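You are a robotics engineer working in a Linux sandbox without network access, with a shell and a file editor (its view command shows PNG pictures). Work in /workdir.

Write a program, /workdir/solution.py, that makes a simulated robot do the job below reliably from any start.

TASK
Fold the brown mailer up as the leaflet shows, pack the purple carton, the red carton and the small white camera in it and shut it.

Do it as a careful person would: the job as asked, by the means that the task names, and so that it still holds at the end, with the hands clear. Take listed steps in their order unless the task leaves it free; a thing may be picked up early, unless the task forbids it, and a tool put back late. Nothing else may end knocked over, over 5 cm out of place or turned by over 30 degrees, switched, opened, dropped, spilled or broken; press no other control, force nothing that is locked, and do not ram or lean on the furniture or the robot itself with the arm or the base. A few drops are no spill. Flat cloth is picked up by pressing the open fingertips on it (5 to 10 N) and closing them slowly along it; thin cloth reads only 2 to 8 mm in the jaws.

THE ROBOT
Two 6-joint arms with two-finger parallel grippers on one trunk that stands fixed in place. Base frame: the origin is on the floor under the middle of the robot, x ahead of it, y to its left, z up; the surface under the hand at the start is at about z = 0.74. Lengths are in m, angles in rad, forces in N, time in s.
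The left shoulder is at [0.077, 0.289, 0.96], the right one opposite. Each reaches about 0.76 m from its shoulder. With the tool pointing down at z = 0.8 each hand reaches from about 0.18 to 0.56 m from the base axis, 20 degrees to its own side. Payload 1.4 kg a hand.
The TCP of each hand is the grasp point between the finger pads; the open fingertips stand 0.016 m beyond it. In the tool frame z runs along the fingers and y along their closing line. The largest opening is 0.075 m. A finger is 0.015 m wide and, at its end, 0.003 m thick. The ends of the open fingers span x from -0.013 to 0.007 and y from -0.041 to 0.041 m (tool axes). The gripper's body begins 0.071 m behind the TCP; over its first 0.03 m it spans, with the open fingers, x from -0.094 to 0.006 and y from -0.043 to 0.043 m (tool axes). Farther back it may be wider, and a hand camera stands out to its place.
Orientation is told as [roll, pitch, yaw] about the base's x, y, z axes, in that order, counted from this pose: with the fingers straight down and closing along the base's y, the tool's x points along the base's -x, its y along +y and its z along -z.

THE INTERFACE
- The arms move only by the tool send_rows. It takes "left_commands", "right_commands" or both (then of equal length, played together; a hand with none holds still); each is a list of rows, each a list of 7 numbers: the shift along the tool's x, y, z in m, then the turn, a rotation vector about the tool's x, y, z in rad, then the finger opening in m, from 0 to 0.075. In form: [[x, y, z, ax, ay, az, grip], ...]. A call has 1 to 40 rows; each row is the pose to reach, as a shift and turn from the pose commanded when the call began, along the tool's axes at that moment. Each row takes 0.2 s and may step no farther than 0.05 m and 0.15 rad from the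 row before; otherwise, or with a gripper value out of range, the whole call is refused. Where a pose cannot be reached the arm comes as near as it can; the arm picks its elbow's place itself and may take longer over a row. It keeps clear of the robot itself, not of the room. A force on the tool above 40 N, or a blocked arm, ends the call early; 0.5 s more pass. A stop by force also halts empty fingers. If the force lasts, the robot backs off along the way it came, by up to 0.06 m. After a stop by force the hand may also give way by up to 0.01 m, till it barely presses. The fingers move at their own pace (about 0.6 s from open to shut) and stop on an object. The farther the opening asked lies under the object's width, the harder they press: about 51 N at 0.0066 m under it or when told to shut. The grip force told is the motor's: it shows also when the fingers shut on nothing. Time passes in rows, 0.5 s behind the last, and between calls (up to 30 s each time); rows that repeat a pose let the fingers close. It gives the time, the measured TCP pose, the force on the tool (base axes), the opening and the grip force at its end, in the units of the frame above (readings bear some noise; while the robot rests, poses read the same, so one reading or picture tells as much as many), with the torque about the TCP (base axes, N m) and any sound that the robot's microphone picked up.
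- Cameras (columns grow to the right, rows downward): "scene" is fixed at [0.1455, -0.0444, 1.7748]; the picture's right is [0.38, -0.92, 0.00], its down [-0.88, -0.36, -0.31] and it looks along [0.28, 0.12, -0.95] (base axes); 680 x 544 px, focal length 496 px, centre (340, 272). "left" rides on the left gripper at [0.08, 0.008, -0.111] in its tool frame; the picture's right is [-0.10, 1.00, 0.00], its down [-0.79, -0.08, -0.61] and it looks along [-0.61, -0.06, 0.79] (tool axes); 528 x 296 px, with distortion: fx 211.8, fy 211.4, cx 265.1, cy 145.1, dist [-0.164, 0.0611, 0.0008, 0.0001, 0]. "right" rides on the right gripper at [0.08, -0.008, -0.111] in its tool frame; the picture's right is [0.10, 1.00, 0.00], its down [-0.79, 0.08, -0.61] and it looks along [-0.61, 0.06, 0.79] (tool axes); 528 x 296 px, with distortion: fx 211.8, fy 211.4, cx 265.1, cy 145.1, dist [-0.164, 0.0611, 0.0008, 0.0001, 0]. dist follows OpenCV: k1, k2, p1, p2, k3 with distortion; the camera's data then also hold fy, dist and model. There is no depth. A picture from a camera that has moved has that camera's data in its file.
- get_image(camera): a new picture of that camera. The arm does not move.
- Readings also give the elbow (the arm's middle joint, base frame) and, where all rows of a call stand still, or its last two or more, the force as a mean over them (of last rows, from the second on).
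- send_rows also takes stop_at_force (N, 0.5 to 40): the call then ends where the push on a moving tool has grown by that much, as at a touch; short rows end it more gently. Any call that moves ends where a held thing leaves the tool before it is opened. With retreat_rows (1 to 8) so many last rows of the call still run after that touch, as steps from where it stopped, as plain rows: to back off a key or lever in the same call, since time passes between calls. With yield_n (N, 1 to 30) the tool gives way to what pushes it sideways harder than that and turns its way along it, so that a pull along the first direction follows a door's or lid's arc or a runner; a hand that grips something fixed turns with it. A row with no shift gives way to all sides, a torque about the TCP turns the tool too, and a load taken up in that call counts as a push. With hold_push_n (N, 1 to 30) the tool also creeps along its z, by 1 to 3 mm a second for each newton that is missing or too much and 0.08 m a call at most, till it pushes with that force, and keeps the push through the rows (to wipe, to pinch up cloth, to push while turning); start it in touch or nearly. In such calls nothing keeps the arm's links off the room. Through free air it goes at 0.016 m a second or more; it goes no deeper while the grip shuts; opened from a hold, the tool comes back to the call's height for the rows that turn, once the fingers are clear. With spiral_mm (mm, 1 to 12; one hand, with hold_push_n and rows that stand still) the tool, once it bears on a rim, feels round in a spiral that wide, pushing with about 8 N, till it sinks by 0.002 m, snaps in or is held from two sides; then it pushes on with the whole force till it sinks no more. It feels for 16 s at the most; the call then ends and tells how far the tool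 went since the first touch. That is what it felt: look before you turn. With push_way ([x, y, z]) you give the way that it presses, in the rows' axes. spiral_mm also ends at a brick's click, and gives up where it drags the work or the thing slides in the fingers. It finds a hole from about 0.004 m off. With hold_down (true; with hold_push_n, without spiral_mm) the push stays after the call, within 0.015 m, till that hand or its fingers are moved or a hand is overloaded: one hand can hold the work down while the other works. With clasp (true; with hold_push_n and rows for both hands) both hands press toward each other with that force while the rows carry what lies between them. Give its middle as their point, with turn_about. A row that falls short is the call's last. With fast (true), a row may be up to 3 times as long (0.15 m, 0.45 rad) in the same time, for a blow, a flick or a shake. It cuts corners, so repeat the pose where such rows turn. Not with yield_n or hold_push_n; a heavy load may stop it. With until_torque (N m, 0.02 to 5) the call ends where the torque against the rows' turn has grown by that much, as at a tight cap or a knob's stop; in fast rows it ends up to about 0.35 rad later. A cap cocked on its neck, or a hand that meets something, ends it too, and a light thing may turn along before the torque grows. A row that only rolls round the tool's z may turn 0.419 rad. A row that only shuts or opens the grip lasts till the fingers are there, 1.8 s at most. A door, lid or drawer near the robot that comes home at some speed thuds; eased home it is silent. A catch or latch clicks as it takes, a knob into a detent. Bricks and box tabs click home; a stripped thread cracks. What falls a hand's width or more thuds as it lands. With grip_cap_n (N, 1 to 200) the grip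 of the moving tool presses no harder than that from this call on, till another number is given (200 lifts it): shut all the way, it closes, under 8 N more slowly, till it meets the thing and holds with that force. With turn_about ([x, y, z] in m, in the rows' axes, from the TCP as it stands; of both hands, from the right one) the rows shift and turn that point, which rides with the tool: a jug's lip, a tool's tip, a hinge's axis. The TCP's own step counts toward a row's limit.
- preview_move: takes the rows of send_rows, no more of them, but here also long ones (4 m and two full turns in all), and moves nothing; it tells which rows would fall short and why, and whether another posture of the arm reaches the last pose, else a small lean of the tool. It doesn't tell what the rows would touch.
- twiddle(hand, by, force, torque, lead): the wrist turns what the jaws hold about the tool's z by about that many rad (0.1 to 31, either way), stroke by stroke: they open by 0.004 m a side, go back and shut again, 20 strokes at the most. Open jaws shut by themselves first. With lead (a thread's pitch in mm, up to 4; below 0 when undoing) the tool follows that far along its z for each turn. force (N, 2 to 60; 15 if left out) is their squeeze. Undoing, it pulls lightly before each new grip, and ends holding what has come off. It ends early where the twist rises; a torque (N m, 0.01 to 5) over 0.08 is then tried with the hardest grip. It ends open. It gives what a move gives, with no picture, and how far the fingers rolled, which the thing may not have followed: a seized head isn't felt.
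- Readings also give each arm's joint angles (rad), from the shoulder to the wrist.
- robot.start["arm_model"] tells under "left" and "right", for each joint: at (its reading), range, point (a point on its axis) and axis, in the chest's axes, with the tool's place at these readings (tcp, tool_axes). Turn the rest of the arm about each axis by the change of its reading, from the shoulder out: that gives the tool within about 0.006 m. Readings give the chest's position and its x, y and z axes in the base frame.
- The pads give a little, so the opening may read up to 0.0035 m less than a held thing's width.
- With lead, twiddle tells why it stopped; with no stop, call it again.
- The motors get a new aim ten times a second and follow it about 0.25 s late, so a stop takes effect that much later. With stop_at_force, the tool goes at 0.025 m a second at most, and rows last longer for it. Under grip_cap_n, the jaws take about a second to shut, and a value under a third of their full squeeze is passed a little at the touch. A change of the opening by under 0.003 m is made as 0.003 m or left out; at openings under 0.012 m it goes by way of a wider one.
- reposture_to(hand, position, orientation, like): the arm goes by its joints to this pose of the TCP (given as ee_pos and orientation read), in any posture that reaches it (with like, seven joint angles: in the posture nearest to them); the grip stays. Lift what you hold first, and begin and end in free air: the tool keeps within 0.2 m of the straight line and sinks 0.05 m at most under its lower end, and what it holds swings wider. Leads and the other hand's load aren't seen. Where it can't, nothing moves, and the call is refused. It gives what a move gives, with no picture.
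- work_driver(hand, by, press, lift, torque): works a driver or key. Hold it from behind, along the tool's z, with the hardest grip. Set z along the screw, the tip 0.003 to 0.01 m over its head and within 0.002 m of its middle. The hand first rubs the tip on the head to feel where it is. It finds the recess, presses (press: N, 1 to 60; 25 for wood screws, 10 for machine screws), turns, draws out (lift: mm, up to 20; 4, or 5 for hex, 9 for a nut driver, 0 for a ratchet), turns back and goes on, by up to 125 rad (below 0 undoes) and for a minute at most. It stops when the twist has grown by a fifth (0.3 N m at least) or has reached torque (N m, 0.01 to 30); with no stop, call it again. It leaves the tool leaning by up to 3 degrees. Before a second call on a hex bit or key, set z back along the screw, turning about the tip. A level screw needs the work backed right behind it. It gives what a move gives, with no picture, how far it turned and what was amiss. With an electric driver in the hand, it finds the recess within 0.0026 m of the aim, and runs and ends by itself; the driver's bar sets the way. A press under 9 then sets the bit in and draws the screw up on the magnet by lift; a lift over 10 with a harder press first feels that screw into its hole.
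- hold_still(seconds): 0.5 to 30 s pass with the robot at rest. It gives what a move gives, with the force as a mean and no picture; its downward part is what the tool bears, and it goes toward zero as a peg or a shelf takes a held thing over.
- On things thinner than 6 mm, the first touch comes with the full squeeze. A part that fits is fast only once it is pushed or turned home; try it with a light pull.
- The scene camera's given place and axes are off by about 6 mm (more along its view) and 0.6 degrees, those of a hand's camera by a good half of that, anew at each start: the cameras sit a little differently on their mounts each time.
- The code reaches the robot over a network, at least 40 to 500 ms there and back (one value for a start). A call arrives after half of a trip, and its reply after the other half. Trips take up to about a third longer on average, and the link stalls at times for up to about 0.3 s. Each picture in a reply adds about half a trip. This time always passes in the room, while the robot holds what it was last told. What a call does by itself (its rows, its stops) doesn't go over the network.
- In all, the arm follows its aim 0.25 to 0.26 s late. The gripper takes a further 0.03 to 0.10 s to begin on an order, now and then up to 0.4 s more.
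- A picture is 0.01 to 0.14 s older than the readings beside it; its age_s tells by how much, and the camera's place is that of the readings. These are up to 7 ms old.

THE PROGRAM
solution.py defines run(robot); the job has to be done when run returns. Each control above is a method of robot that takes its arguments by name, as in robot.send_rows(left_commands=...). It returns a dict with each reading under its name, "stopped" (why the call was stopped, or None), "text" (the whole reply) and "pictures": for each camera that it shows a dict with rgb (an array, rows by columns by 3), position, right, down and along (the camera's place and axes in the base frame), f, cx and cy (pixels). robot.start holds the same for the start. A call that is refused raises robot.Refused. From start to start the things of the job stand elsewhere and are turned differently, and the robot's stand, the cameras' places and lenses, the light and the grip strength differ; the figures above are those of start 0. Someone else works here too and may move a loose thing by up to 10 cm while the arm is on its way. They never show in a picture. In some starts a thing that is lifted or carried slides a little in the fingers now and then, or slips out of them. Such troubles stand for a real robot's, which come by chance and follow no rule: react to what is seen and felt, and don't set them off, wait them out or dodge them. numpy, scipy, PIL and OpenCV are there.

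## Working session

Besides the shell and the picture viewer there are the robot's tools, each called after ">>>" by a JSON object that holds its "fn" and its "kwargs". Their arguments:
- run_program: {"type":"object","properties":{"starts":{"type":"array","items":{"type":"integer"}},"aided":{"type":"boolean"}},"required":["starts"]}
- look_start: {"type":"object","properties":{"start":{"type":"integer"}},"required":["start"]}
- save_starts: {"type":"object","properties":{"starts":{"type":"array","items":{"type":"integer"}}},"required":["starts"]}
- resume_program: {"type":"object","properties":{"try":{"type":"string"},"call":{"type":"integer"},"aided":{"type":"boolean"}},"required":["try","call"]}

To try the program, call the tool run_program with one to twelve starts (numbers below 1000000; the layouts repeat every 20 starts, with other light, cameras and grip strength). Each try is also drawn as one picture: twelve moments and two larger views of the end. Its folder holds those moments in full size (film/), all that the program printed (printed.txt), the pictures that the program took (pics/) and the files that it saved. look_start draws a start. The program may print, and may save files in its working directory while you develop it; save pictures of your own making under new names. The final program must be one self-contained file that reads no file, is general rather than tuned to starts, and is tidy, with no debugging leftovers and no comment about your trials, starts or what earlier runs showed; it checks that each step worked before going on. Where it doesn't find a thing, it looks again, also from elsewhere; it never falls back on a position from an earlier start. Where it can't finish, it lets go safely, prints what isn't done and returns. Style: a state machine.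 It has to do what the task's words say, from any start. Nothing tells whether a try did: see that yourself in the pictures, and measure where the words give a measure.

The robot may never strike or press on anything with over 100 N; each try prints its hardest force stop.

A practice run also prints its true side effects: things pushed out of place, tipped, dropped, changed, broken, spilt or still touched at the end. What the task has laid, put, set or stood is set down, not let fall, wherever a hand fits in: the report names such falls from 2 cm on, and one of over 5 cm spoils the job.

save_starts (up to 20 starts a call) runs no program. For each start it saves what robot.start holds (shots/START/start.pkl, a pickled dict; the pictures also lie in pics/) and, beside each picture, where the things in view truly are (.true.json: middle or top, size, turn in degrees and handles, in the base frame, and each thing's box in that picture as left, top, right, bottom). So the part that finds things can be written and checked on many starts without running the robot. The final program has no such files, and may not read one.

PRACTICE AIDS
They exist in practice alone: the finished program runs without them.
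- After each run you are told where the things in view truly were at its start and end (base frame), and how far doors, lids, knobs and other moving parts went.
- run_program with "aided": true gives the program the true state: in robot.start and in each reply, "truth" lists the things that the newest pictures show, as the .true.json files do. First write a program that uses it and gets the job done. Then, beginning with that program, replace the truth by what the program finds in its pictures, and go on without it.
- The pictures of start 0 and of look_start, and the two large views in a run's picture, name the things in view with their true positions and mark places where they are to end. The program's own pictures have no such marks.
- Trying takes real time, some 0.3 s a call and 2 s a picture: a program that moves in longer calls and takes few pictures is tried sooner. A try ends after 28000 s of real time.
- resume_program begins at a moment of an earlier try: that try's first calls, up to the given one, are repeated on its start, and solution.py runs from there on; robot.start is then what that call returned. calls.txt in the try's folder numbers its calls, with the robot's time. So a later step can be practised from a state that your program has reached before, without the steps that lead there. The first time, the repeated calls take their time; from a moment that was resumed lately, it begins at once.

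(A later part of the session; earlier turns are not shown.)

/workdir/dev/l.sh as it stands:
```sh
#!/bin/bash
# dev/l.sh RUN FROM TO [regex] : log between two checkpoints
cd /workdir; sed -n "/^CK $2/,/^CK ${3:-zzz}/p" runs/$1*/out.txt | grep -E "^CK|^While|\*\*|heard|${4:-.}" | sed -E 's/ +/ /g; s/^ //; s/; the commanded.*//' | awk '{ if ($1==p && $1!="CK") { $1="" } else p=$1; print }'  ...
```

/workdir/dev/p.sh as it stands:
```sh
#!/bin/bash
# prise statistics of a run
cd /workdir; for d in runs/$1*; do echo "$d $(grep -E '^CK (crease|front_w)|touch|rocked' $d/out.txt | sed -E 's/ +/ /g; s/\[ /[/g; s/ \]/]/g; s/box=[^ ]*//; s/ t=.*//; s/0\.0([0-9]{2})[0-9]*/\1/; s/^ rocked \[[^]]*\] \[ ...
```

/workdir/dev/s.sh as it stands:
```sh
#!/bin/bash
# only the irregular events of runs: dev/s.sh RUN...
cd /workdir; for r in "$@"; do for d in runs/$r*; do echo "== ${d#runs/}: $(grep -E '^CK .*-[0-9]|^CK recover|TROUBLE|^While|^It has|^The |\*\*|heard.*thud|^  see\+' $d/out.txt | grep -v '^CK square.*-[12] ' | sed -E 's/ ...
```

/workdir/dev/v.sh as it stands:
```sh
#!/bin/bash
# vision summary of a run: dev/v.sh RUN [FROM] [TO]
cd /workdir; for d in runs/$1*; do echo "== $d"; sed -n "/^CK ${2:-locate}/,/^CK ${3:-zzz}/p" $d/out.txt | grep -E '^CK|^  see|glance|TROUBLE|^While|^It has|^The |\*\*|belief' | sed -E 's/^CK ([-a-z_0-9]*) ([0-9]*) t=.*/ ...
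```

```bash
cd /workdir && dev/s.sh 090; dev/v.sh 090; dev/l.sh 090 'side_up' 'side_up_.-1' | cut -c1-3500
```

```text
== 090_start20:  * 51 stopped in row 4 (left hand): the force on the tool passed its limit at 40 N (the readings are from after the |make_room_r-1@186| * 279 stopped in row 5 (left hand): the held thing left the tool| * 285 stopped in row 8 (left hand): the held thing left the tool| * 291 stopped in row 8 (left hand): the held thing left the tool| * 297 stopped in row 8 (left hand): the held thing left the tool| * 303 stopped in row 6 (left hand): the held thing left the tool| * 309 stopped in row 8 (left hand): the held thing left the tool|side_lock_l-1@315| * 319 stopped in row 8 (left hand): the held thing left the tool|side_lock_l-2@343|! lock a side wall in its slots: the tabs of the left side do not click in.|recover_l@368|side_up_l-1@373|side_over_l-1@382|side_lock_l-3@391|side_lock_l-4@416|side_lock_l-5@441|! lock a side wall in its slots: the tabs of the left side do not click in.|recover_l-1@466|side_up_l-2@471|side_over_l-2@480|side_lock_l-6@489|side_lock_l-7@514| * 523 stopped in row 5 (left hand): the force on the tool passed its limit at 40 N (the readings are from after the |It has not been possible to lock a side wall in its slots. Not done: fold the mailer up, pack the purple carton, pack th t=1064
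== runs/090_start20
locate_l@0 square_l@8 square_l-1@18 survey_l@21 hold_flat_l@39  belief [-2 4 1] bench [402 23 0] m2 [0 1 -0] crease_side_l@44  ** STOP 51 stopped in row 4 (left hand): the force on the tool passed its limit at 40 N (the readings are from after the  m1 [1 -0 -0] front_wall_l@77 front:78/78 m2 [0 -0 -0] front_ear_l@105 lFE:94/92 m3 [-0 0 -1] make_room_l@115  sma q90 [89 244] e[1 -1 -1] back_ear_l@117 lBE:99/99 m2 [-0 -0 -1] change_hands_l@135 m4 [0 1 -0] crease_side_r@141 m1 [-0 1 -0] front_ear_r@166 rFE:92/93 m3 [-0 0 -0] make_room_r@177  pur q94 [100 197] e[0 -2 1]  pur q80 [102 197] e[2 -2 -1] make_room_r-1@186  pur q95 [106 218] e[1 -0 -1]  red q98 [206 203] e[-0 -3 -1] back_ear_r@190 rBE:99/100 m2 [-0 1 -0] hold_floor_r@208 m3 [-0 1 -1] back_wall_l@214 back:88/92 m5 [-0 0 -0] clamp_r@236 front:92/92 back:93/92 lFE:75/74 lBE:97/99 m10 [1 1 0] side_up_l@254 side_over_l@263 side_lock_l@272  ** STOP 279 stopped in row 5 (left hand): the held thing left the tool  ** STOP 285 stopped in row 8 (left hand): the held thing left the tool  ** STOP 291 stopped in row 8 (left hand): the held thing left the tool  ** STOP 297 stopped in row 8 (left hand): the held thing left the tool  ** STOP 303 stopped in row 6 (left hand): the held thing left the tool  ** STOP 309 stopped in row 8 (left hand): the held thing left the tool side_lock_l-1@315  ** STOP 319 stopped in row 8 (left hand): the held thing left the tool side_lock_l-2@343 While trying to lock a side wall in its slots: the tabs of the left side do not click in. recover_l@368 m11 [1 2 -1] side_up_l-1@373 side_over_l-1@382 side_lock_l-3@391 side_lock_l-4@416 side_lock_l-5@441 While trying to lock a side wall in its slots: the tabs of the left side do not click in. recover_l-1@466 m2 [2 2 -0] side_up_l-2@471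 side_over_l-2@480 side_lock_l-6@489 side_lock_l-7@514  ** STOP 523 stopped in row 5 (left hand): the force on the tool passed its limit at 40 N (the readings are from after the  It has not been possible to lock a side wall in its slots. Not done: fold the mailer up, pack the purple carton, pack the red cart
CK side_up_l 254 t=480|side_up 255 l[-10 245 90] e[-3 -0 -1] w59.9 F1|get_under 256 l[-10 259 12] e[-3 -0 -0] w59.9 F1|257 l[-10 259 2] e[-4 -0 2] w59.7 F8|drive 258 l[-10 243 24] e[0 -1 0] w50.0 F-1 lT=3 linner=21|259 l[-10 220 67] e[2 -3 2] w40.2 F-1 lT=-1 linner=16|260 l[-10 177 111] e[2 -3 0] w29.7 F-1|261 l[-10 127 130] e[0 -1 0] w21.9 F-1 box+[3 2 2 -1 1]|lift_side 262 l[-10 245 112] e[2 1 1] w45.1 F-1|263 l[-10 240 72] e[-1 -1 -1] w0.0 F2
side_over_l 263 t=497|roll_side 264 l[-10 125 106] e[-3 -6 1] w11.9 F2|265 l[-10 96 89] e[-12 -12 -3] w24.0 F1|drive 266 l[-10 91 85] e[-12 -12 -4] w23.8 F4 lFE=78|267 l[-10 86 78] e[-8 -7 -2] w23.5 F10|268 l[-8 57 77] e[-4 -1 -5] w50.5 F1 lFE=73|269 l[-4 57 60] e[-0 -1 -3] w50.5 F2 lFE=68|270 l[2 60 44] e[3 -2 1] w47.5 F1 lFE=65|271 l[14 72 32] e[2 1 0] w33.5 F2|272 l[29 90 27] e[0 1 -2] w15.4 F2 lBE=97 lFE=70
side_lock_l 272 t=512|lock_side 273 l[30 100 22] e[2 -1 1] w10.5 F2 T-0.9 v250.7 lBE=94 lFE=73|274 l[30 100 22] e[3 -1 1] w10.5 F1 T-0.9 v250.7|275 l[30 100 22] e[-0 6 -9] w10.8 F16 T-0.9 v250.4 lBE=79 lFE=68|276 l[30 100 22] e[5 4 -4] w10.5 F0 T-0.9 v250.6 rBE=91 rFE=91|277 l[30 100 22] e[4 3 -4] w10.5 F-0 T-0.9 v250.6 lBE=82|278 l[30 100 22] e[-1 6 -10] w10.8 F17 T-0.5 v250.3 lBE=80 lFE=66|** STOP 279 stopped in row 5 (left hand): the held thing left the tool|lock_side 282 l[30 100 22] e[2 0 2] w10.5 F-1 T-0.1 v250.3 lBE=84 lFE=69|283 l[30 100 22] e[1 -0 1] w10.5 F-1 T-0.1 v250.3|284 l[30 100 22] e[-7 11 -10] w11.1 F15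 T-0.1 v250.0 lBE=72 lFE=56|** STOP 285 stopped in row 8 (left hand): the held thing left the tool|lock_side 288 l[30 100 22] e[2 -0 2] w10.5 F1 T-0.1 v250.3 lBE=84 lFE=70|289 l[30 100 22] e[2 -1 1] w10.5 F0 T-0.1 v250.3 lBE=87|290 l[30 100 22] e[-2 6 -11] w10.8 F16 T-0.1 v250.1 lBE=81 lFE=64|** STOP 291 stopped in row 8 (left hand): the held thing left the tool|lock_side 294 l[30 100 22] e[2 1 1] w10.5 F-1 T-0.1 v250.3 lBE=85 lFE=68|295 l[30 100 22] e[1 -0 1] w10.5 F-1 T-0.1 v250.3 lBE=89|296 l[30 100 22] e[-8 12 -10] w11.1 F14 T-0.1 v250.2 lBE=70 lFE=54|** STOP 297 stopped in row 8 (left hand): the held thing left the tool|lock_side 300 l[30 100 22] e[2 -1 1] w10.5 F1 T-0.1 v250.3 lBE=84 lFE=71|301 l[30 100 22] e[3 0 1] w10.5 F1 T-0.1 v250.3|302 l[30 100 22] e[-1 7 -8] w11.1 F16 T-0.1 v250.1 lBE=79 lFE=66|** STOP 303 stopped in row 6 (left hand): the held thing left the tool|lock_side 306 l[30 100 22] e[2 0 2] w10.5 F-1 T-0.1 v250.3 lBE=84 lFE=70|307 l[30 100 22] e[1 -0 3] w10.5 F-0 T-0.1 v250.3 lBE=86|308 l[30 100 22] e[-8 10 -8] w11.1 F14 T-0.1 v250.2 lBE=73 lFE=56|** STOP 309 stopped in row 8 (left hand): the held thing left the tool|lock_side 312 l[30 100 22] e[2 1 1] w10.5 F0 T-0.1 v250.3 lBE=84 lFE=68|313 l[30 100 22] e[1 0 0] w10.5 F0 T-0.1 v250.3 lBE=88 lFE=70|314 l[30 100 22] e[-11 5 -15] w10.3 F17 T-0.1 v250.3 lBE=84 lFE=46|315 l[30 100 22] e[-5 6 -10] w10.5 F-2 T-0.1 v250.3 lFE=48
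side_lock_l-1 315 t=600|lock_side 316 l[30 100 22] e[-0 1 1] w10.5 F-1 T-0.1 v250.3 lBE=89 lFE=66|317 l[30 100 22] e[2 0 1] w10.5 F-1 T-0.1 v250.3 lFE=69|318 l[30 100 22] e[-4 9 -12] w11.1 F18 T-0.0 v250.0 lBE=78 lFE=61|** STOP 319 stopped in row 8 (left hand): the held thing left the tool|lock_side 322 l[30 100 22] e[1 1 1] w10.5 F-1 T-0.0 v250.2 lBE=84 lFE=66|323 l[30 100 22] e[1 1 0] w10.5 F1 T-0.0 v250.2|324 l[30 100 22] e[-12 8 -17] w10.5 F21 T-0.0 v249.9 lBE=81 lFE=44|325 l[30 100 22] e[-4 6 -10] w10.5 F-1 T-0.0 v250.4 lFE=48|326 l[30 100 22] e[0 -1 -1] w10.5 F-1 T-0.0 v250.4 lBE=86 lFE=65|327 l[30 100 22] e[-19 12 -17] w10.5 F17 T-0.0 v249.9 lBE=76 lFE=35|328 l[30 100 22] e[-6 7 -4] w10.5 F-2 T-0.0 v250.4 lBE=80 lFE=52|329 l[30 100 22] e[-0 0 -1] w10.5 F1 T-0.0 v250.4 lBE=86 lFE=61|330 l[30 100 22] e[-12 5 -16] w10.3 F17 T-0.0 v250.0 lBE=84 lFE=46 box+[-3 1 0 -1 0]|331 l[30 100 22] e[-5 4 -9] w10.5 F-1 T-0.0 v250.2 lFE=48|332 l[30 100 22] e[-2 1 -0] w10.5 F-1 T-0.0 v250.2 lBE=87 lFE=59|333 l[30 100 22] e[-22 14 -17] w10.5 F17 T-0.0 v250.0 lBE=76 lFE=32|334 l[30 100 22] e[-6 6 -5] w10.5 F-2 T-0.0 v250.4 lBE=80 lFE=51|335 l[30 100 22] e[-1 -0 -1] w10.5 F1 T-0.0 v250.4 lBE=86 lFE=57|336 l[30 100 22] e[-15 7 -17] w10.3 F20 T-0.0 v250.0 lFE=43|337 l[30 100 22] e[-7 3 -10] w10.5 F1 T-0.0 v250.2 lFE=47 back=90|338 l[30 100 22] e[-1 -0 1] w10.5 F-2 T-0.0 v250.2 lFE=57|339 l[30 100 22] e[-20 9 -17] w10.5 F19 T-0.0 v250.0 lBE=81 lFE=35|340 l[30 100 22] e[-7 5 -5] w10.5 F-1 T-0.0 v250.4 lFE=50|341 l[30 100 22] e[-0 -1 0] w10.5 F3 T-0.0 v250.4 lBE=89 lFE=57|342 l[30 100 22] e[-13 4 -15] w10.3 F20 T-0.0 v250.0 lBE=87 lFE=48|343 l[30 100 22] e[-5 2 -8] w10.5 F1 T-0.0 v250.2 lFE=55
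side_lock_l-2 343 t=667|lock_side 344 l[30 100 22] e[-1 1 -1] w10.5 F-2 T-0.0 v250.2 lBE=90 lFE=57|345 l[30 100 22] e[0 -1 -1] w10.5 F1 T-0.0 v250.2|346 l[30 100 22] e[-15 8 -18] w10.3 F22 T-0.0 v249.8 louter=2 lBE=85 lFE=45|347 l[30 100 22] e[-6 4 -10] w10.5 F-0 T-0.0 v250.4 louter=-0|348 l[30 100 22] e[-4 2 -7] w10.5 F-1 T-0.0 v250.4 lFE=53|349 l[30 100 22] e[-15 8 -17] w10.3 F22 T-0.0 v249.8 louter=2 rBE=89 lBE=83 lFE=44 rFE=89|350 l[30 100 22] e[-8 6 -11] w10.5 F-0 T-0.0 v250.4 louter=0 rBE=91 lFE=42 rFE=91|351 l[30 100 22] e[-1 0 -1] w10.5 F-1 T-0.0 v250.4 lBE=85 lFE=57|352 l[30 100 22] e[-21 12 -18] w10.5 F20 T-0.0 v249.8 louter=2 lBE=78 lFE=36|353 l[30 100 22] e[-6 6 -5] w10.5 F-1 T-0.0 v250.4 louter=0 lBE=80 lFE=52|354 l[30 100 22] e[0 -0 -1] w10.5 F0 T-0.0 v250.4 lBE=87 lFE=57|355 l[30 100 22] e[-14 5 -17] w10.3 F22 T-0.0 v249.8 louter=2 lFE=49 back=88|356 l[30 100 22] e[-5 3 -10] w10.5 F-1 T-0.0 v250.2 lFE=52 back=90|357 l[30 100 22] e[-2 -1 -1] w10.5 F-2 T-0.0 v250.2 lFE=57|358 l[30 100 22] e[-23 12 -18] w10.5 F20 T0.0 v249.8 rBE=89 lBE=78 lFE=35 rFE=89 box+[-3 0 2 0 1]|359 l[30 100 22] e[-4 4 -3] w10.5 F-1 T0.0 v250.4 louter=-0 rBE=91 lBE=80 lFE=55 rFE=91 box+[0 0 -3 0 -2]|360 l[30 100 22] e[2 -1 1] w10.5 F1 T0.0 v250.4 lBE=86 lFE=57|361 l[30 100 22] e[-15 7 -18] w10.3 F22 T0.0 v249.8 louter=2 rBE=89 lBE=84 lFE=46 back=88 rFE=89 box+[0 0 3 0 2]|362 l[30 100 22] e[-4 3 -9] w10.5 F-2 T0.0 v250.2 rBE=91 lFE=51 box+[0 0 -3 0 -2]|363 l[30 100 22] e[-1 -1 0] w10.5 F-1 T0.0 v250.2 lBE=86 lFE=57|364 l[30 100 22] e[-22 11 -18] w10.5 F21 T0.0 v249.6 rBE=89 lBE=79 lFE=36 box+[0 0 4 0 2]|365 l[30 100 22] e[-7 6 -5] w10.5 F-1 T0.0 v250.4 louter=-0 rBE=91 lFE=50 rFE=91 box+[0 0 -4 0 -2]|366 l[30 100 22] e[-0 0 -1] w10.5 F1 T0.0 v250.4 lBE=88 lFE=57|367 l[30 100 22] e[-13 5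 -17] w10.5 F22 T0.0 v249.8 louter=2 rBE=89 lFE=51 rFE=89|368 l[30 100 22] e[-5 5 -10] w10.5 F-1 T0.0 v250.2 lBE=86|While trying to lock a side wall in its slots: the tabs of the left side do not click in.
recover_l 368 t=733|recover 369 r[2 96 9] e[-7 2 -4] w2.7 F21|see 372 l[-55 150 135] e[-1 -1 -1] w74.8 F0 lFE=57|m11 [1 2 -1] #
side_up_l-1 373 t=740
side_up_l-2 471 t=970|side_up 472 l[-10 245 90] e[-2 1 -2] w59.7 F1|get_under 473 l[-10 259 12] e[-1 0 0] w59.7 F1|474 l[-10 259 2] e[-3 0 2] w59.4 F7|drive 475 l[-10 243 24] e[1 -1 1] w50.5 F-2 louter=2 lT=2 linner=18|476 l[-10 220 67] e[1 0 2] w39.7 F-2 louter=4 router=2 lT=12 linner=35 box+[1 0 3 0 2]|477 l[-10 177 111] e[-0 -5 3] w29.4 F-1 linner=17|478 l[-10 127 130] e[-1 -0 1] w23.5 F-1|lift_side 479 l[-10 245 112] e[1 2 2] w45.1 F-2 lT=-1|480 l[-10 240 72] e[-1 -0 -3] w0.0 F1 louter=-1
side_over_l-2 480 t=988|roll_side 481 l[-10 125 106] e[-3 -4 -1] w11.9 F1|482 l[-10 96 89] e[-14 -12 -3] w24.0 F-1|drive 483 l[-10 91 85] e[-17 -9 -9] w24.0 F2 router=0 lFE=56 box+[0 0 -4 0 -2]|484 l[-10 86 78] e[-12 -5 -6] w23.5 F10 lFE=59|485 l[-8 57 77] e[-7 1 -8] w49.7 F1 lFE=54|486 l[-4 57 60] e[-8 1 -7] w49.7 F2 lFE=52|487 l[2 60 44] e[-3 -1 -3] w46.7 F0|488 l[14 72 32] e[-2 4 -2] w32.9 F1 lBE=89 lFE=54|489 l[29 90 27] e[-3 1 -3] w15.1 F1
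side_lock_l-6 489 t=1003|lock_side 490 l[30 100 22] e[-2 0 -3] w10.0 F1 T-0.6 v250.1|491 l[30 100 22] e[-0 1 -2] w10.0 F1 T-0.6 v250.1|492 l[30 100 22] e[-14 7 -17] w10.0 F18 T-0.6 v249.8 louter=1 lBE=84 lFE=40|493 l[30 100 22] e[-5 5 -10] w10.0 F-2 T-0.6 v250.1 lFE=44|494 l[30 100 22] e[-3 3 -8] w10.0 F-0 T-0.6 v250.1 lFE=50|495 l[30 100 22] e[-13 7 -16] w10.0 F18 T-0.6 v249.8 lFE=42|496 l[30 100 22] e[-4 4 -10] w10.0 F-1 T-0.6 v250.1 lFE=47|497 l[30 100 22] e[-0 -1 0] w10.0 F-1 T-0.6 v250.1 lBE=86 lFE=54|498 l[30 100 22] e[-22 10 -17] w10.0 F16 T-0.0 v249.7 lBE=80 lFE=30|499 l[30 100 22] e[-8 5 -6] w10.0 F-0 T-0.0 v249.8 lFE=45|500 l[30 100 22] e[0 -1 -0] w10.0 F0 T-0.0 v249.8 lBE=86 lFE=54|501 l[30 100 22] e[-15 6 -16] w10.0 F19 T-0.0 v249.5 lBE=84 lFE=40|502 l[30 100 22] e[-5 4 -9] w10.0 F-1 T-0.0 v249.6 lFE=47|503 l[30 100 22] e[-2 1 0] w10.0 F-2 T-0.0 v249.6 lBE=86 lFE=54|504 l[30 100 22] e[-22 11 -17] w10.0 F16 T-0.0 v249.4 lBE=80 lFE=29|505 l[30 100 22] e[-6 4 -4] w10.0 F-1 T-0.0 v249.8 lFE=47|506 l[30 100 22] e[1 -2 -0] w10.0 F1 T-0.0 v249.8 lBE=85 lFE=53|507 l[30 100 22] e[-15 6 -17] w10.0 F19 T-0.0 v249.6 lFE=39 front=89|508 l[30 100 22] e[-10 6 -11] w10.0 F-1 T-0.0 v249.7|509 l[30 100 22] e[-1 -0 2] w10.0 F-1 T-0.0 v249.7 lFE=53|510 l[30 100 22] e[-22 11 -17] w10.0 F18 T0.0 v249.5 lBE=80 lFE=30|511 l[30 100 22] e[-7 5 -4] w10.0 F-2 T0.0 v249.8 lFE=46|512 l[30 100 22] e[-0 -1 -1] w10.0 F0 T0.0 v249.9 lBE=87 lFE=53|513 l[30 100 22] e[-12 3 -15] w10.0 F18 T0.0 v249.5 lFE=47|514 l[30 100 22] e[-5 4 -10] w10.0 F0 T0.0 v249.6 lFE=50
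side_lock_l-7 514 t=1064|lock_side 515 l[30 100 22] e[-1 1 -1] w10.0 F-1 T0.0 v249.6 lFE=53|516 l[30 100 22] e[-0 1 -0] w10.0 F1 T0.0 v249.7|517 l[30 100 22] e[-16 6 -17] w10.0 F18 T0.0 v249.4 lBE=83 lFE=39 box+[0 1 3 0 1]|518 l[30 100 22] e[-3 2 -7] w10.0 F0 T0.0 v249.9 lFE=51|519 l[30 100 22] e[-2 1 -7] w10.0 F-2 T0.0 v249.9 lFE=53|520 l[30 100 22] e[-14 5 -17] w10.0 F20 T0.0 v249.4 lFE=42|521 l[30 100 22] e[-6 4 -11] w10.0 F-0 T0.0 v249.9 lFE=45|522 l[30 100 22] e[0 1 0] w10.0 F-1 T0.0 v249.9 lBE=85 lFE=53|** STOP 523 stopped in row 5 (left hand): the force on the tool passed its limit at 40 N (the readings are from after the|lock_side 526 l[30 100 22] e[-21 11 -17] w10.0 F16 T0.0 v249.3 lBE=80 lFE=32|527 l[30 100 22] e[-1 1 0] w10.0 F-1 T0.0 v249.9 lBE=83 lFE=53|528 l[30 100 22] e[-0 -1 -1] w10.0 F-0 T0.0 v249.9 lBE=86|529 l[30 100 22] e[-15 5 -16] w10.0 F19 T0.0 v249.2 lFE=42|530 l[30 100 22] e[-8 4 -10] w10.0 F-0 T0.0 v249.6 lFE=46|531 l[30 100 22] e[-1 0 1] w10.0 F-1 T0.0 v249.6 lFE=53|532 l[30 100 22] e[-22 12 -18] w10.0 F18 T0.1 v249.2 lBE=79 lFE=31|533 l[30 100 22] e[-7 6 -6] w10.0 F-1 T0.1 v249.8 lFE=45|534 l[30 100 22] e[0 0 -1] w10.0 F1 T0.1 v249.8 lBE=84 lFE=53|535 l[30 100 22] e[-16 6 -17] w10.0 F20 T0.1 v249.2 lFE=40|536 l[30 100 22] e[-3 3 -8] w10.0 F-1 T0.1 v249.8 lFE=50|537 l[30 100 22] e[0 1 -1] w10.0 F-1 T0.1 v249.8 lFE=53|538 l[30 100 22] e[-20 10 -17] w10.0 F18 T0.1 v249.2 lBE=80 lFE=32|539 l[30 100 22] e[-6 5 -5] w10.0 F-1 T0.1 v249.8 lFE=50 back=84|540 l[30 100 22] e[-1 0 -2] w10.0 F1 T0.1 v249.8 lBE=87 lFE=53|541 l[30 100 22] e[-14 6 -16] w10.0 F20 T0.1 v249.2 lBE=84 lFE=43|542 l[30 100 22] e[-7 4 -9] w10.0 F-1 T0.1 v249.6 lFE=50|It has not been possible to lock a side wall in its slots. Not done: fold the mailer up, pack the purple carton, pack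 the red carton, pack the small w
```

```bash
cd /workdir && sed -i 's#sed -n "/^CK $2/,/^CK ${3:-zzz}/p" runs/$1\*/out.txt#awk -v a="^CK $2" -v b="^CK ${3:-zzz}" '"'"'f\&\&$0~b{exit} $0~a{f=1} f'"'"' runs/$1*/out.txt#; s#$# | head -c ${5:-2500}#' dev/l.sh && sed -i '1,2s/ | head.*//' dev/l.sh && dev/l.sh 090 hold_floor side_up; echo; dev/l.sh 090 crease_side front_wall . 900; echo; grep -h "see right.*front ear\|see left.*front ear" runs/0[78]*/out.txt | grep "'back'" | sed -E 's/moved.*//; s/(left|right) //g' | tr -d "'{}" | sort | uniq | head -30
```

```text
CK hold_floor_r 208 t=399|pin 209 r[0 20 14] e[-3 3 -1] w0.0 F1|210 r[0 20 4] e[-1 2 4] w0.0 F4|211 r[0 20 4] e[-10 7 -6] w0.0 F28|unpin 212 l[-10 110 122] e[-0 -1 -2] w0.0 F0 lBE=99|see m3 [-0 1 -1] # 
back_wall_l 214 t=412|back_wall 215 l[95 110 110] e[-2 1 -4] w47.0 F-1|raise_back_wall 216 l[114 100 59] e[-1 -1 -3] w35.9 F2|pinch 221 l[114 100 44] e[-3 2 -3] w18.1 F-1 lBE=94|222 l[114 100 44] e[-3 -0 -2] w2.7 F1 lBE=89|drive 223 l[96 100 60] e[-1 -1 -8] w2.7 F-4 back=14|224 l[62 100 69] e[-4 0 -7] w3.0 F-4 back=43|225 l[33 100 56] e[-1 -0 -1] w3.0 F3 back=65|226 l[20 102 45] e[-6 -1 -1] w3.0 F3 lBE=86 back=82|raise_back_wall 227 l[17 103 41] e[-12 0 -5] w2.7 F4 lBE=83 back=90|228 l[18 111 40] e[-10 4 -6] w2.7 F11 lBE=73 lFE=78 back=92 lW=-2|pinch 229 l[18 111 40] e[-10 4 -6] w2.7 F11|back_wall 230 l[18 111 40] e[-10 4 -6] w2.7 F11|unpin 231 r[-10 110 122] e[-1 -0 1] w0.0 F-1 lid=-2|see back:88/92 m5 [-0 0 -0] # 
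clamp_r 236 t=449|clamp_ears 237 r[-5 93 38] e[-1 1 -1] w35.6 F1|pinch 241 r[-5 93 26] e[-0 -1 -1] w23.5 F-1|242 r[-5 93 26] e[-1 1 -1] w3.2 F0 rBE=93 rFE=95|clamp_ears 243 r[-1 93 19] e[-4 4 5] w2.7 F12|244 r[3 94 12] e[-4 3 8] w2.7 F18 lFE=72 front=82|245 r[4 94 9] e[-4 3 6] w3.0 F20 lFE=69 front=87|pinch 246 r[4 94 9] e[-3 3 4] w3.0 F18 front=89|clamp 247 r[2 96 9] e[-2 -0 2] w3.0 F17 front=91|leave_ear 248 l[24 108 54] e[0 0 -0] w16.5 F-1 lBE=80 lFE=73|249 l[10 98 105] e[-1 -0 -1] w30.5 F-1 lBE=99 rFE=93 whicam+[5 0 0 -2 0]|see front:92/92 back:93/92 lFE:75/74 lBE:97/99 m10 [1 1 0] # 

CK crease_side_l 44 t=56|crease_side 45 l[-10 245 90] e[-0 1 -1] w75.1 F0|prise 46 l[-10 257 12] e[-5 2 -2] w75.1 F2|47 l[-10 257 2] e[-7 1 -0] w74.8 F20|48 l[-10 182 4] e[-5 1 -1] w74.8 F22|49 l[-10 182 4] e[-7 2 -3] w75.1 F25|50 l[-10 182 4] e[-5 5 -1] w60.5 F25|** STOP 51 stopped in row 4 (left hand): the force on the tool passed its limit at 40 N (the readings are from after the|prise 54 l[-10 182 4] e[-2 3 1] w50.2 F24|55 l[-10 180 7] e[-1 0 -1] w74.8 F4|56 l[-10 180 4] e[-9 2 -3] w74.8 F24|57 l[-10 180 4] e[-9 3 -3] w75.1 F26|58 l[-10 180 4] e[-7 7 -2] w61.0 F26|59 l[-10 180 4] e[-3 3 2] w49.4 F22|60 l[-10 178 7] e[-2 0 -1] w74.8 F8|61 l[-10 178 4] e[-10 2 -3] w74.8 F25|62 l[-10 178 4] e[-9 3 -3] w75.1 F26|63 l[-10 178 4] e[-7 8 -2] w61.6 F24|64 l[-10 178 4] e[-3 5 1] w48.3 F24|65 l[-10 176 7] e[-3 1 -1] w74.8 F5|66 l[-10 176 4] e[-11 2 -3] w74.8 F25|67 l[-10 176 4] e[-10 3 -3] w75
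  see front: 91, back: 92, front ear: 92, back ear: 89 rBE=89 box=0.404,0.018,-102.0
  see front: 91/92, back: 92/91, front ear: 97/93, back ear: 102/99 
  see front: 91/92, back: 93/92, front ear: 92/92, back ear: 98/99 
  see front: 92, back: 91, front ear: 92, back ear: 98 back=91 lBE=98 box=0.398,0.069,-92.0
  see front: 92, back: 92, front ear: 92, back ear: 99 rFE=91 rBE=91 lBE=99 box=0.391,0.071,-89.0
  see front: 92/92, back: 91/92, front ear: 96/92, back ear: 99/98 
  see front: 92/92, back: 98/92, front ear: 94/92, back ear: 85/86 
```

```bash
cd /workdir && dev/l.sh 090 crease_side_l front_wall 'prise (6[5-9]|7)' 900; echo; dev/l.sh 090 crease_side_r front_ear prise 1300; echo;  dev/l.sh 090 front_wall front_ear prise 1300
```

```text
CK crease_side_l 44 t=56|** STOP 51 stopped in row 4 (left hand): the force on the tool passed its limit at 40 N (the readings are from after the|prise 65 l[-10 176 7] e[-3 1 -1] w74.8 F5|66 l[-10 176 4] e[-11 2 -3] w74.8 F25|67 l[-10 176 4] e[-10 3 -3] w75.1 F28|68 l[-10 176 4] e[-8 11 -2] w60.2 F27 linner=2|69 l[-10 176 4] e[-4 7 3] w59.9 F27 linner=25|70 l[-10 174 7] e[-1 2 -0] w74.5 F4 linner=7|71 l[-10 174 4] e[-10 4 -4] w74.5 F26|72 l[-10 174 4] e[-9 4 -4] w74.8 F27|73 l[-10 174 4] e[-7 6 -2] w67.2 F25|74 l[-10 174 4] e[-1 2 1] w65.1 F25 linner=38|75 l[-10 174 49] e[-1 0 0] w75.1 F-0 linner=15

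CK crease_side_r 141 t=269|prise 143 r[-10 257 12] e[-2 0 0] w75.1 F1|144 r[-10 257 2] e[-5 -1 -1] w74.8 F18|145 r[-10 182 4] e[-5 0 -1] w74.8 F22|146 r[-10 182 4] e[-8 3 -4] w75.1 F23|147 r[-10 182 4] e[-6 6 -2] w60.8 F20|148 r[-10 182 4] e[-2 4 1] w48.3 F24|149 r[-10 180 7] e[-2 0 -0] w75.1 F-1|150 r[-10 180 4] e[-11 4 -5] w74.8 F24|151 r[-10 180 4] e[-10 3 -3] w75.1 F22|152 r[-10 180 4] e[-7 9 -1] w59.7 F21 rinner=2|153 r[-10 180 4] e[-4 6 1] w51.6 F23 rinner=0|154 r[-10 178 7] e[-2 0 -0] w74.8 F-2|155 r[-10 178 4] e[-10 3 -5] w74.5 F25|156 r[-10 178 4] e[-9 3 -3] w74.8 F22|157 r[-10 178 4] e[-6 7 -1] w63.2 F20|158 r[-10 178 4] e[-3 4 2] w62.9 F26 rinner=24|159 r[-10 176 7] e[-1 0 -0] w74.8 F-1 rinner=7 box+[3 0 -1 1 0]|160 r[-10 176 4] e[-11 4 -6] w74.8 F25|161 r[-10 176 4] e[-9 4 -3] w75.1 F21|162 r[-10 176 4] e[-6 5 -1] w67.5 F19|163 r[-10 176 4] e[1 2 1] w65.1 F24 rinner=38|164 r[-10 176 49] e[-2 0 0] w74.8 F0 rinner=15

CK front_wall_l 77 t=139|prise 79 l[-139 55 12] e[-2 1 0] w75.1 F1|80 l[-139 55 2] e[-3 1 2] w74.8 F18|81 l[-64 55 4] e[-3 -1 1] w74.8 F22|82 l[-64 55 4] e[-7 1 -1] w75.1 F24|83 l[-64 55 4] e[-5 -0 1] w64.0 F25|84 l[-64 55 4] e[1 -0 2] w64.0 F25 front=24|85 l[-62 55 7] e[-1 0 1] w75.1 F-0 front=7|86 l[-62 55 4] e[-7 5 -1] w74.8 F23|87 l[-62 55 4] e[-8 4 -1] w75.1 F24|88 l[-62 55 4] e[-3 2 1] w67.2 F28|89 l[-62 55 4] e[3 0 1] w66.7 F24 front=37|90 l[-62 55 49] e[-0 0 0] w74.8 F-0 front=15
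--
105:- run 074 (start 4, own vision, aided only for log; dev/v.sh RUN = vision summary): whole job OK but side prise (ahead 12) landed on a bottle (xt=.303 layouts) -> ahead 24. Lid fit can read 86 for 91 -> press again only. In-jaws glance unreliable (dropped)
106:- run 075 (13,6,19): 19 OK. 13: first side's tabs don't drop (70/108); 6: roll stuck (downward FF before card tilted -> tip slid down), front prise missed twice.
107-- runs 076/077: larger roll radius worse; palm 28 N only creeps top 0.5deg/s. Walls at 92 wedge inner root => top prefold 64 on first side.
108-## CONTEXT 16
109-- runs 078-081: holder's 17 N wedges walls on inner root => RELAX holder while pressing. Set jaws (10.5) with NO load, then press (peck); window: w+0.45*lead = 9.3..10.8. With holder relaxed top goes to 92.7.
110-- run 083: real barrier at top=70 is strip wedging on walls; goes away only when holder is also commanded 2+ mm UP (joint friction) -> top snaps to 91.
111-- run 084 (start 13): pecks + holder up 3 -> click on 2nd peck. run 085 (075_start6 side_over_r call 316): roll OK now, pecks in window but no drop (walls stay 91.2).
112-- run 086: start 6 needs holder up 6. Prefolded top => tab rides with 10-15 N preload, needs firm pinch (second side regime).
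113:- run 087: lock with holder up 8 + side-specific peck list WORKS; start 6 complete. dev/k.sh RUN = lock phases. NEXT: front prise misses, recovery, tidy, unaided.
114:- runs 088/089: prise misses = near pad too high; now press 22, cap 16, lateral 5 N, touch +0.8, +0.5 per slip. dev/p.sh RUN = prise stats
```

```bash
cd /workdir; for r in 074 075 089; do dev/p.sh $r | cut -c1-900; done; sed -n '/def prise/,/return held/p' keep/src_ctx16/f_steps.py
```

```text
runs/074_start4 CK crease_side_l 58|1.6 [-12.2 251. 2.1] [-11.7 183.9 3.4] 67.10000000000001 |> 65 linner=23|1.6 [-12.2 251.1 1.8] [-11.9 183.8 3.1] 67.3 linner=6 |> 66 linner=36|CK front_wall_l 73|1.3 [-136.8 55.6 3.2] [-69.6 55.8 3.1] 67.19999999999999 front=2|> 67 front=24|1.3 [-136.5 57.1 2.8] [-66.1 57.2 3.] 70.4 front=7|> 66 front=37|CK crease_side_r 141|1.2 [-12.3 251.9 1.] [-12.4 184.1 1.9] 67.8 lBE=117|> 67 rinner=23|1.2 [-14.1 255. 1.7] [-14.4 185.8 2.3] 69.2 rinner=6 rT=-2|> 68 rinner=33
runs/075_start13 CK crease_side_l 58|1.2 [-14.6 252.1 1.5] [-14.5 183.5 2.2] 68.6 |> 51 linner=1|1.2 [-14.4 251.6 1.9] [-15.2 189.9 2.2] 61.699999999999996 linner=2 lT|> 51 |1.2 [-11.6 251.5 2.2] [-12.1 180. 2.6] 71.49999999999999 |> 70 linner=18 lT=7|1.2 [-15.3 251.9 1.6] [-16.1 184.6 2.] 67.3 linner=4|> 66 linner=33|CK front_wall_l 83|1.5 [-135.6 55.8 3.2] [-71.1 55.9 3.2] 64.5 front=2|> 51 |1.5 [-136.3 57.6 3.] [-64.8 57.6 2.7] 71.49999999999999 front=4|> 67 front=28|1.5 [-135.1 57.9 2.6] [-66.4 58.2 2.7] 68.7 front=10|> 66 front=40|CK crease_side_r 152|0.3 [-12.3 252.5 4.6] [-12.4 185. 4.2] 67.5 rinner=1|> 50 rinner=3|0.3 [-13.5 252.5 4.7] [-13.8 185.4 4.4] 67.10000000000001 rinner=4|> 65 rinner=26|0.3 [-13.9 252.6 4.6] [-14.3 187.6 3.8] 65.0 rinner=6 rT=-1|> 64 rinner=34
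runs/075_start19 CK crease_side_l 58|0.2 [-17.4 251.7 3.5] [-17.4 182. 3.5] 69.7 |> 68 linner=21 lT=2|0.2 [-9. 252.6 3.1] [-8.7 187.5 2.6] 65.10000000000001 linner=2 lT=-2|> 50 |0.2 [-16.7 252. 2.6] [-17. 184.5 2.8] 67.5 linner=4|> 66 linner=32|CK front_wall_l 78|1.7 [-135.9 56.8 2.1] [-68.8 56.9 2.4] 67.10000000000001 |> 50 front=1|1.7 [-136.1 58.8 2.1] [-66.6 58.9 2.3] 69.5 front=3|> 68 front=26|1.7 [-135.4 57.5 2.] [-66.8 57.5 2.6] 68.6 front=8|> 66 front=38|CK crease_side_r 146|1.4 [-11.5 252.1 1.6] [-11.4 185.9 2.1] 66.19999999999999 |> 50 |1.4 [-15.2 251.3 2.6] [-16. 186.4 2.4] 64.89999999999999 |> 52 rinner=1 rT=-1|1.4 [-15.3 252.1 1.7] [-16.2 184.6 1.6] 67.5 |> 66 rinner=24|1.4 [-14.5 253.9 1.8] [-14.9 183.7 2.2] 70.2 rinner=7|> 69 rinner=37
runs/075_start6 CK crease_side_r 54|0.6 [2.2 252.6 3.2] [1.7 184.7 2.9] 67.9 rinner=2|> 54 rinner=3|0.6 [0.3 251.9 3.6] [-0.4 187.1 3.2] 64.8 rinner=5 rT=-1 |> 64 rinner=31|CK front_wall_r 69|1.1 [-139.2 56. 3.9] [-73.8 56. 3.] 65.39999999999999 front=2|> 52 |1.1 [-138.7 57. 4.7] [-69.6 56.9 2.9] 69.1 |> 52 |1.1 [-139.1 58.1 3.8] [-67.2 58.4 2.6] 71.9 front=1|> 51 |1.1 [-139.2 58.7 3.1] [-69.1 59. 2.3] 70.1 |> 51 |CK front_wall_r1 100|0.6 [-139.7 55.6 4.2] [-71.2 55.5 2.9] 68.5 front=2|> 52 |0.6 [-139.3 58. 4.2] [-68.3 58.2 2.8] 70.99999999999999 |> 60 |0.6 [-139.9 57.9 3.4] [-71.4 58.1 2.4] 68.5 front=1|> 51 |0.6 [-139.2 56.1 4.5] [-73.5 56.4 3.2] 65.69999999999999 front=2|> 49 |CK front_wall_r2 140|0.9 [-139.4 55.8 3.7] [-68.1 55.6 2.8] 71.3 |> 49 front=3|0.9 [-139.3 57.3 2.8] [-71.4 57.4 2.7] 67.9 front=5|> 66 front=26|0.9 [-138.9 57.7 2.8] [-70.7 57.9 2.7] 68.19999999999999 front=10|
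runs/089_start6 CK front_wall_r 70|0.1 [-122. 55.3 3.6] [-70.5 55.2 3.] 51 F22 |1.3 [-136.3 56.9 2.7] [-66.5 57. 3.] 69 F21 front=1|> 68 front=24|1.3 [-135.9 57.4 2.2] [-67.1 57.5 3.] 68 F24 front=8|> 67 front=37
    def prise(self, hand, flap):
        """Raise a flat flap: one finger stands at its crease, the other grips its edge and is rocked up."""
        span, shut = 75, 50
        pivot = flap.spot(0, flap.reach + 7 - span) + (CARD + 1.5) * UP

        def rocked(lead, press=0, grip=None):
            return Way(pivot, flap.tilt(lead), span if grip is None else span - 6, -flap.finger, -press * UP, grip)

        outside = Way(flap.spot(0, flap.reach + 7) + 2 * UP, flap.tilt(7), span, flap.finger)
        self.go({hand: [outside.up(40), outside.up(10)]})
        self.go({hand: [outside, outside._replace(push=-12 * UP)]}, 0.06)
        table = self.where(hand, flap.finger)[2]
        self.go({hand: [outside.up(4), rocked(-3).up(3), rocked(-3), rocked(-3, 18)]}, 0.06)
        touch = (self.where(hand, -flap.finger)[2] - table) / span / DEG + 0.4
        held = 0
        for _ in range(4):
            self.go({hand: [rocked(touch, 18)]}, 0.03)
            self.go({hand: [rocked(touch, 18)._replace(grip=shut)] + [rocked(touch - 1, 18)._replace(grip=shut)]}, grip_cap_n=12)
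            width = hand.width / MM
            print('touch %.1f' % touch, self.tip(hand, flap.finger), self.tip(hand, -flap.finger), width, self.news())
            if width < shut + 3:
                touch += 1.2
                self.go({hand: [rocked(-6)._replace(grip=shut).up(3), rocked(-6).up(5), rocked(-3), rocked(-3, 18)]})
                continue
            rock = -22 - 7 * held
            self.go({hand: [rocked(rock, 18, shut)]})
            held += hand.width / MM > shut + 3
            print('  rocked', self.tip(hand, flap.finger), self.tip(hand, -flap.finger), hand.width, self.news())
            free = [rocked(rock, 0, shut).up(1), rocked(rock).up(5), rocked(-8).up(6)]
            if held == 2:
                break
            pivot = pivot - flap.outward * np.clip(flap.reach - 1.5 - width, -3, 6)
            self.go({hand: free + [rocked(-4).up(3)]})
            self.go({hand: [rocked(-3), rocked(-3, 18)]}, 0.06)
        self.go({hand: [rocked(-29, 0, shut).up(1), rocked(-29).up(6), rocked(-20).up(16), rocked(0).up(45)]})
        return held > 0
```

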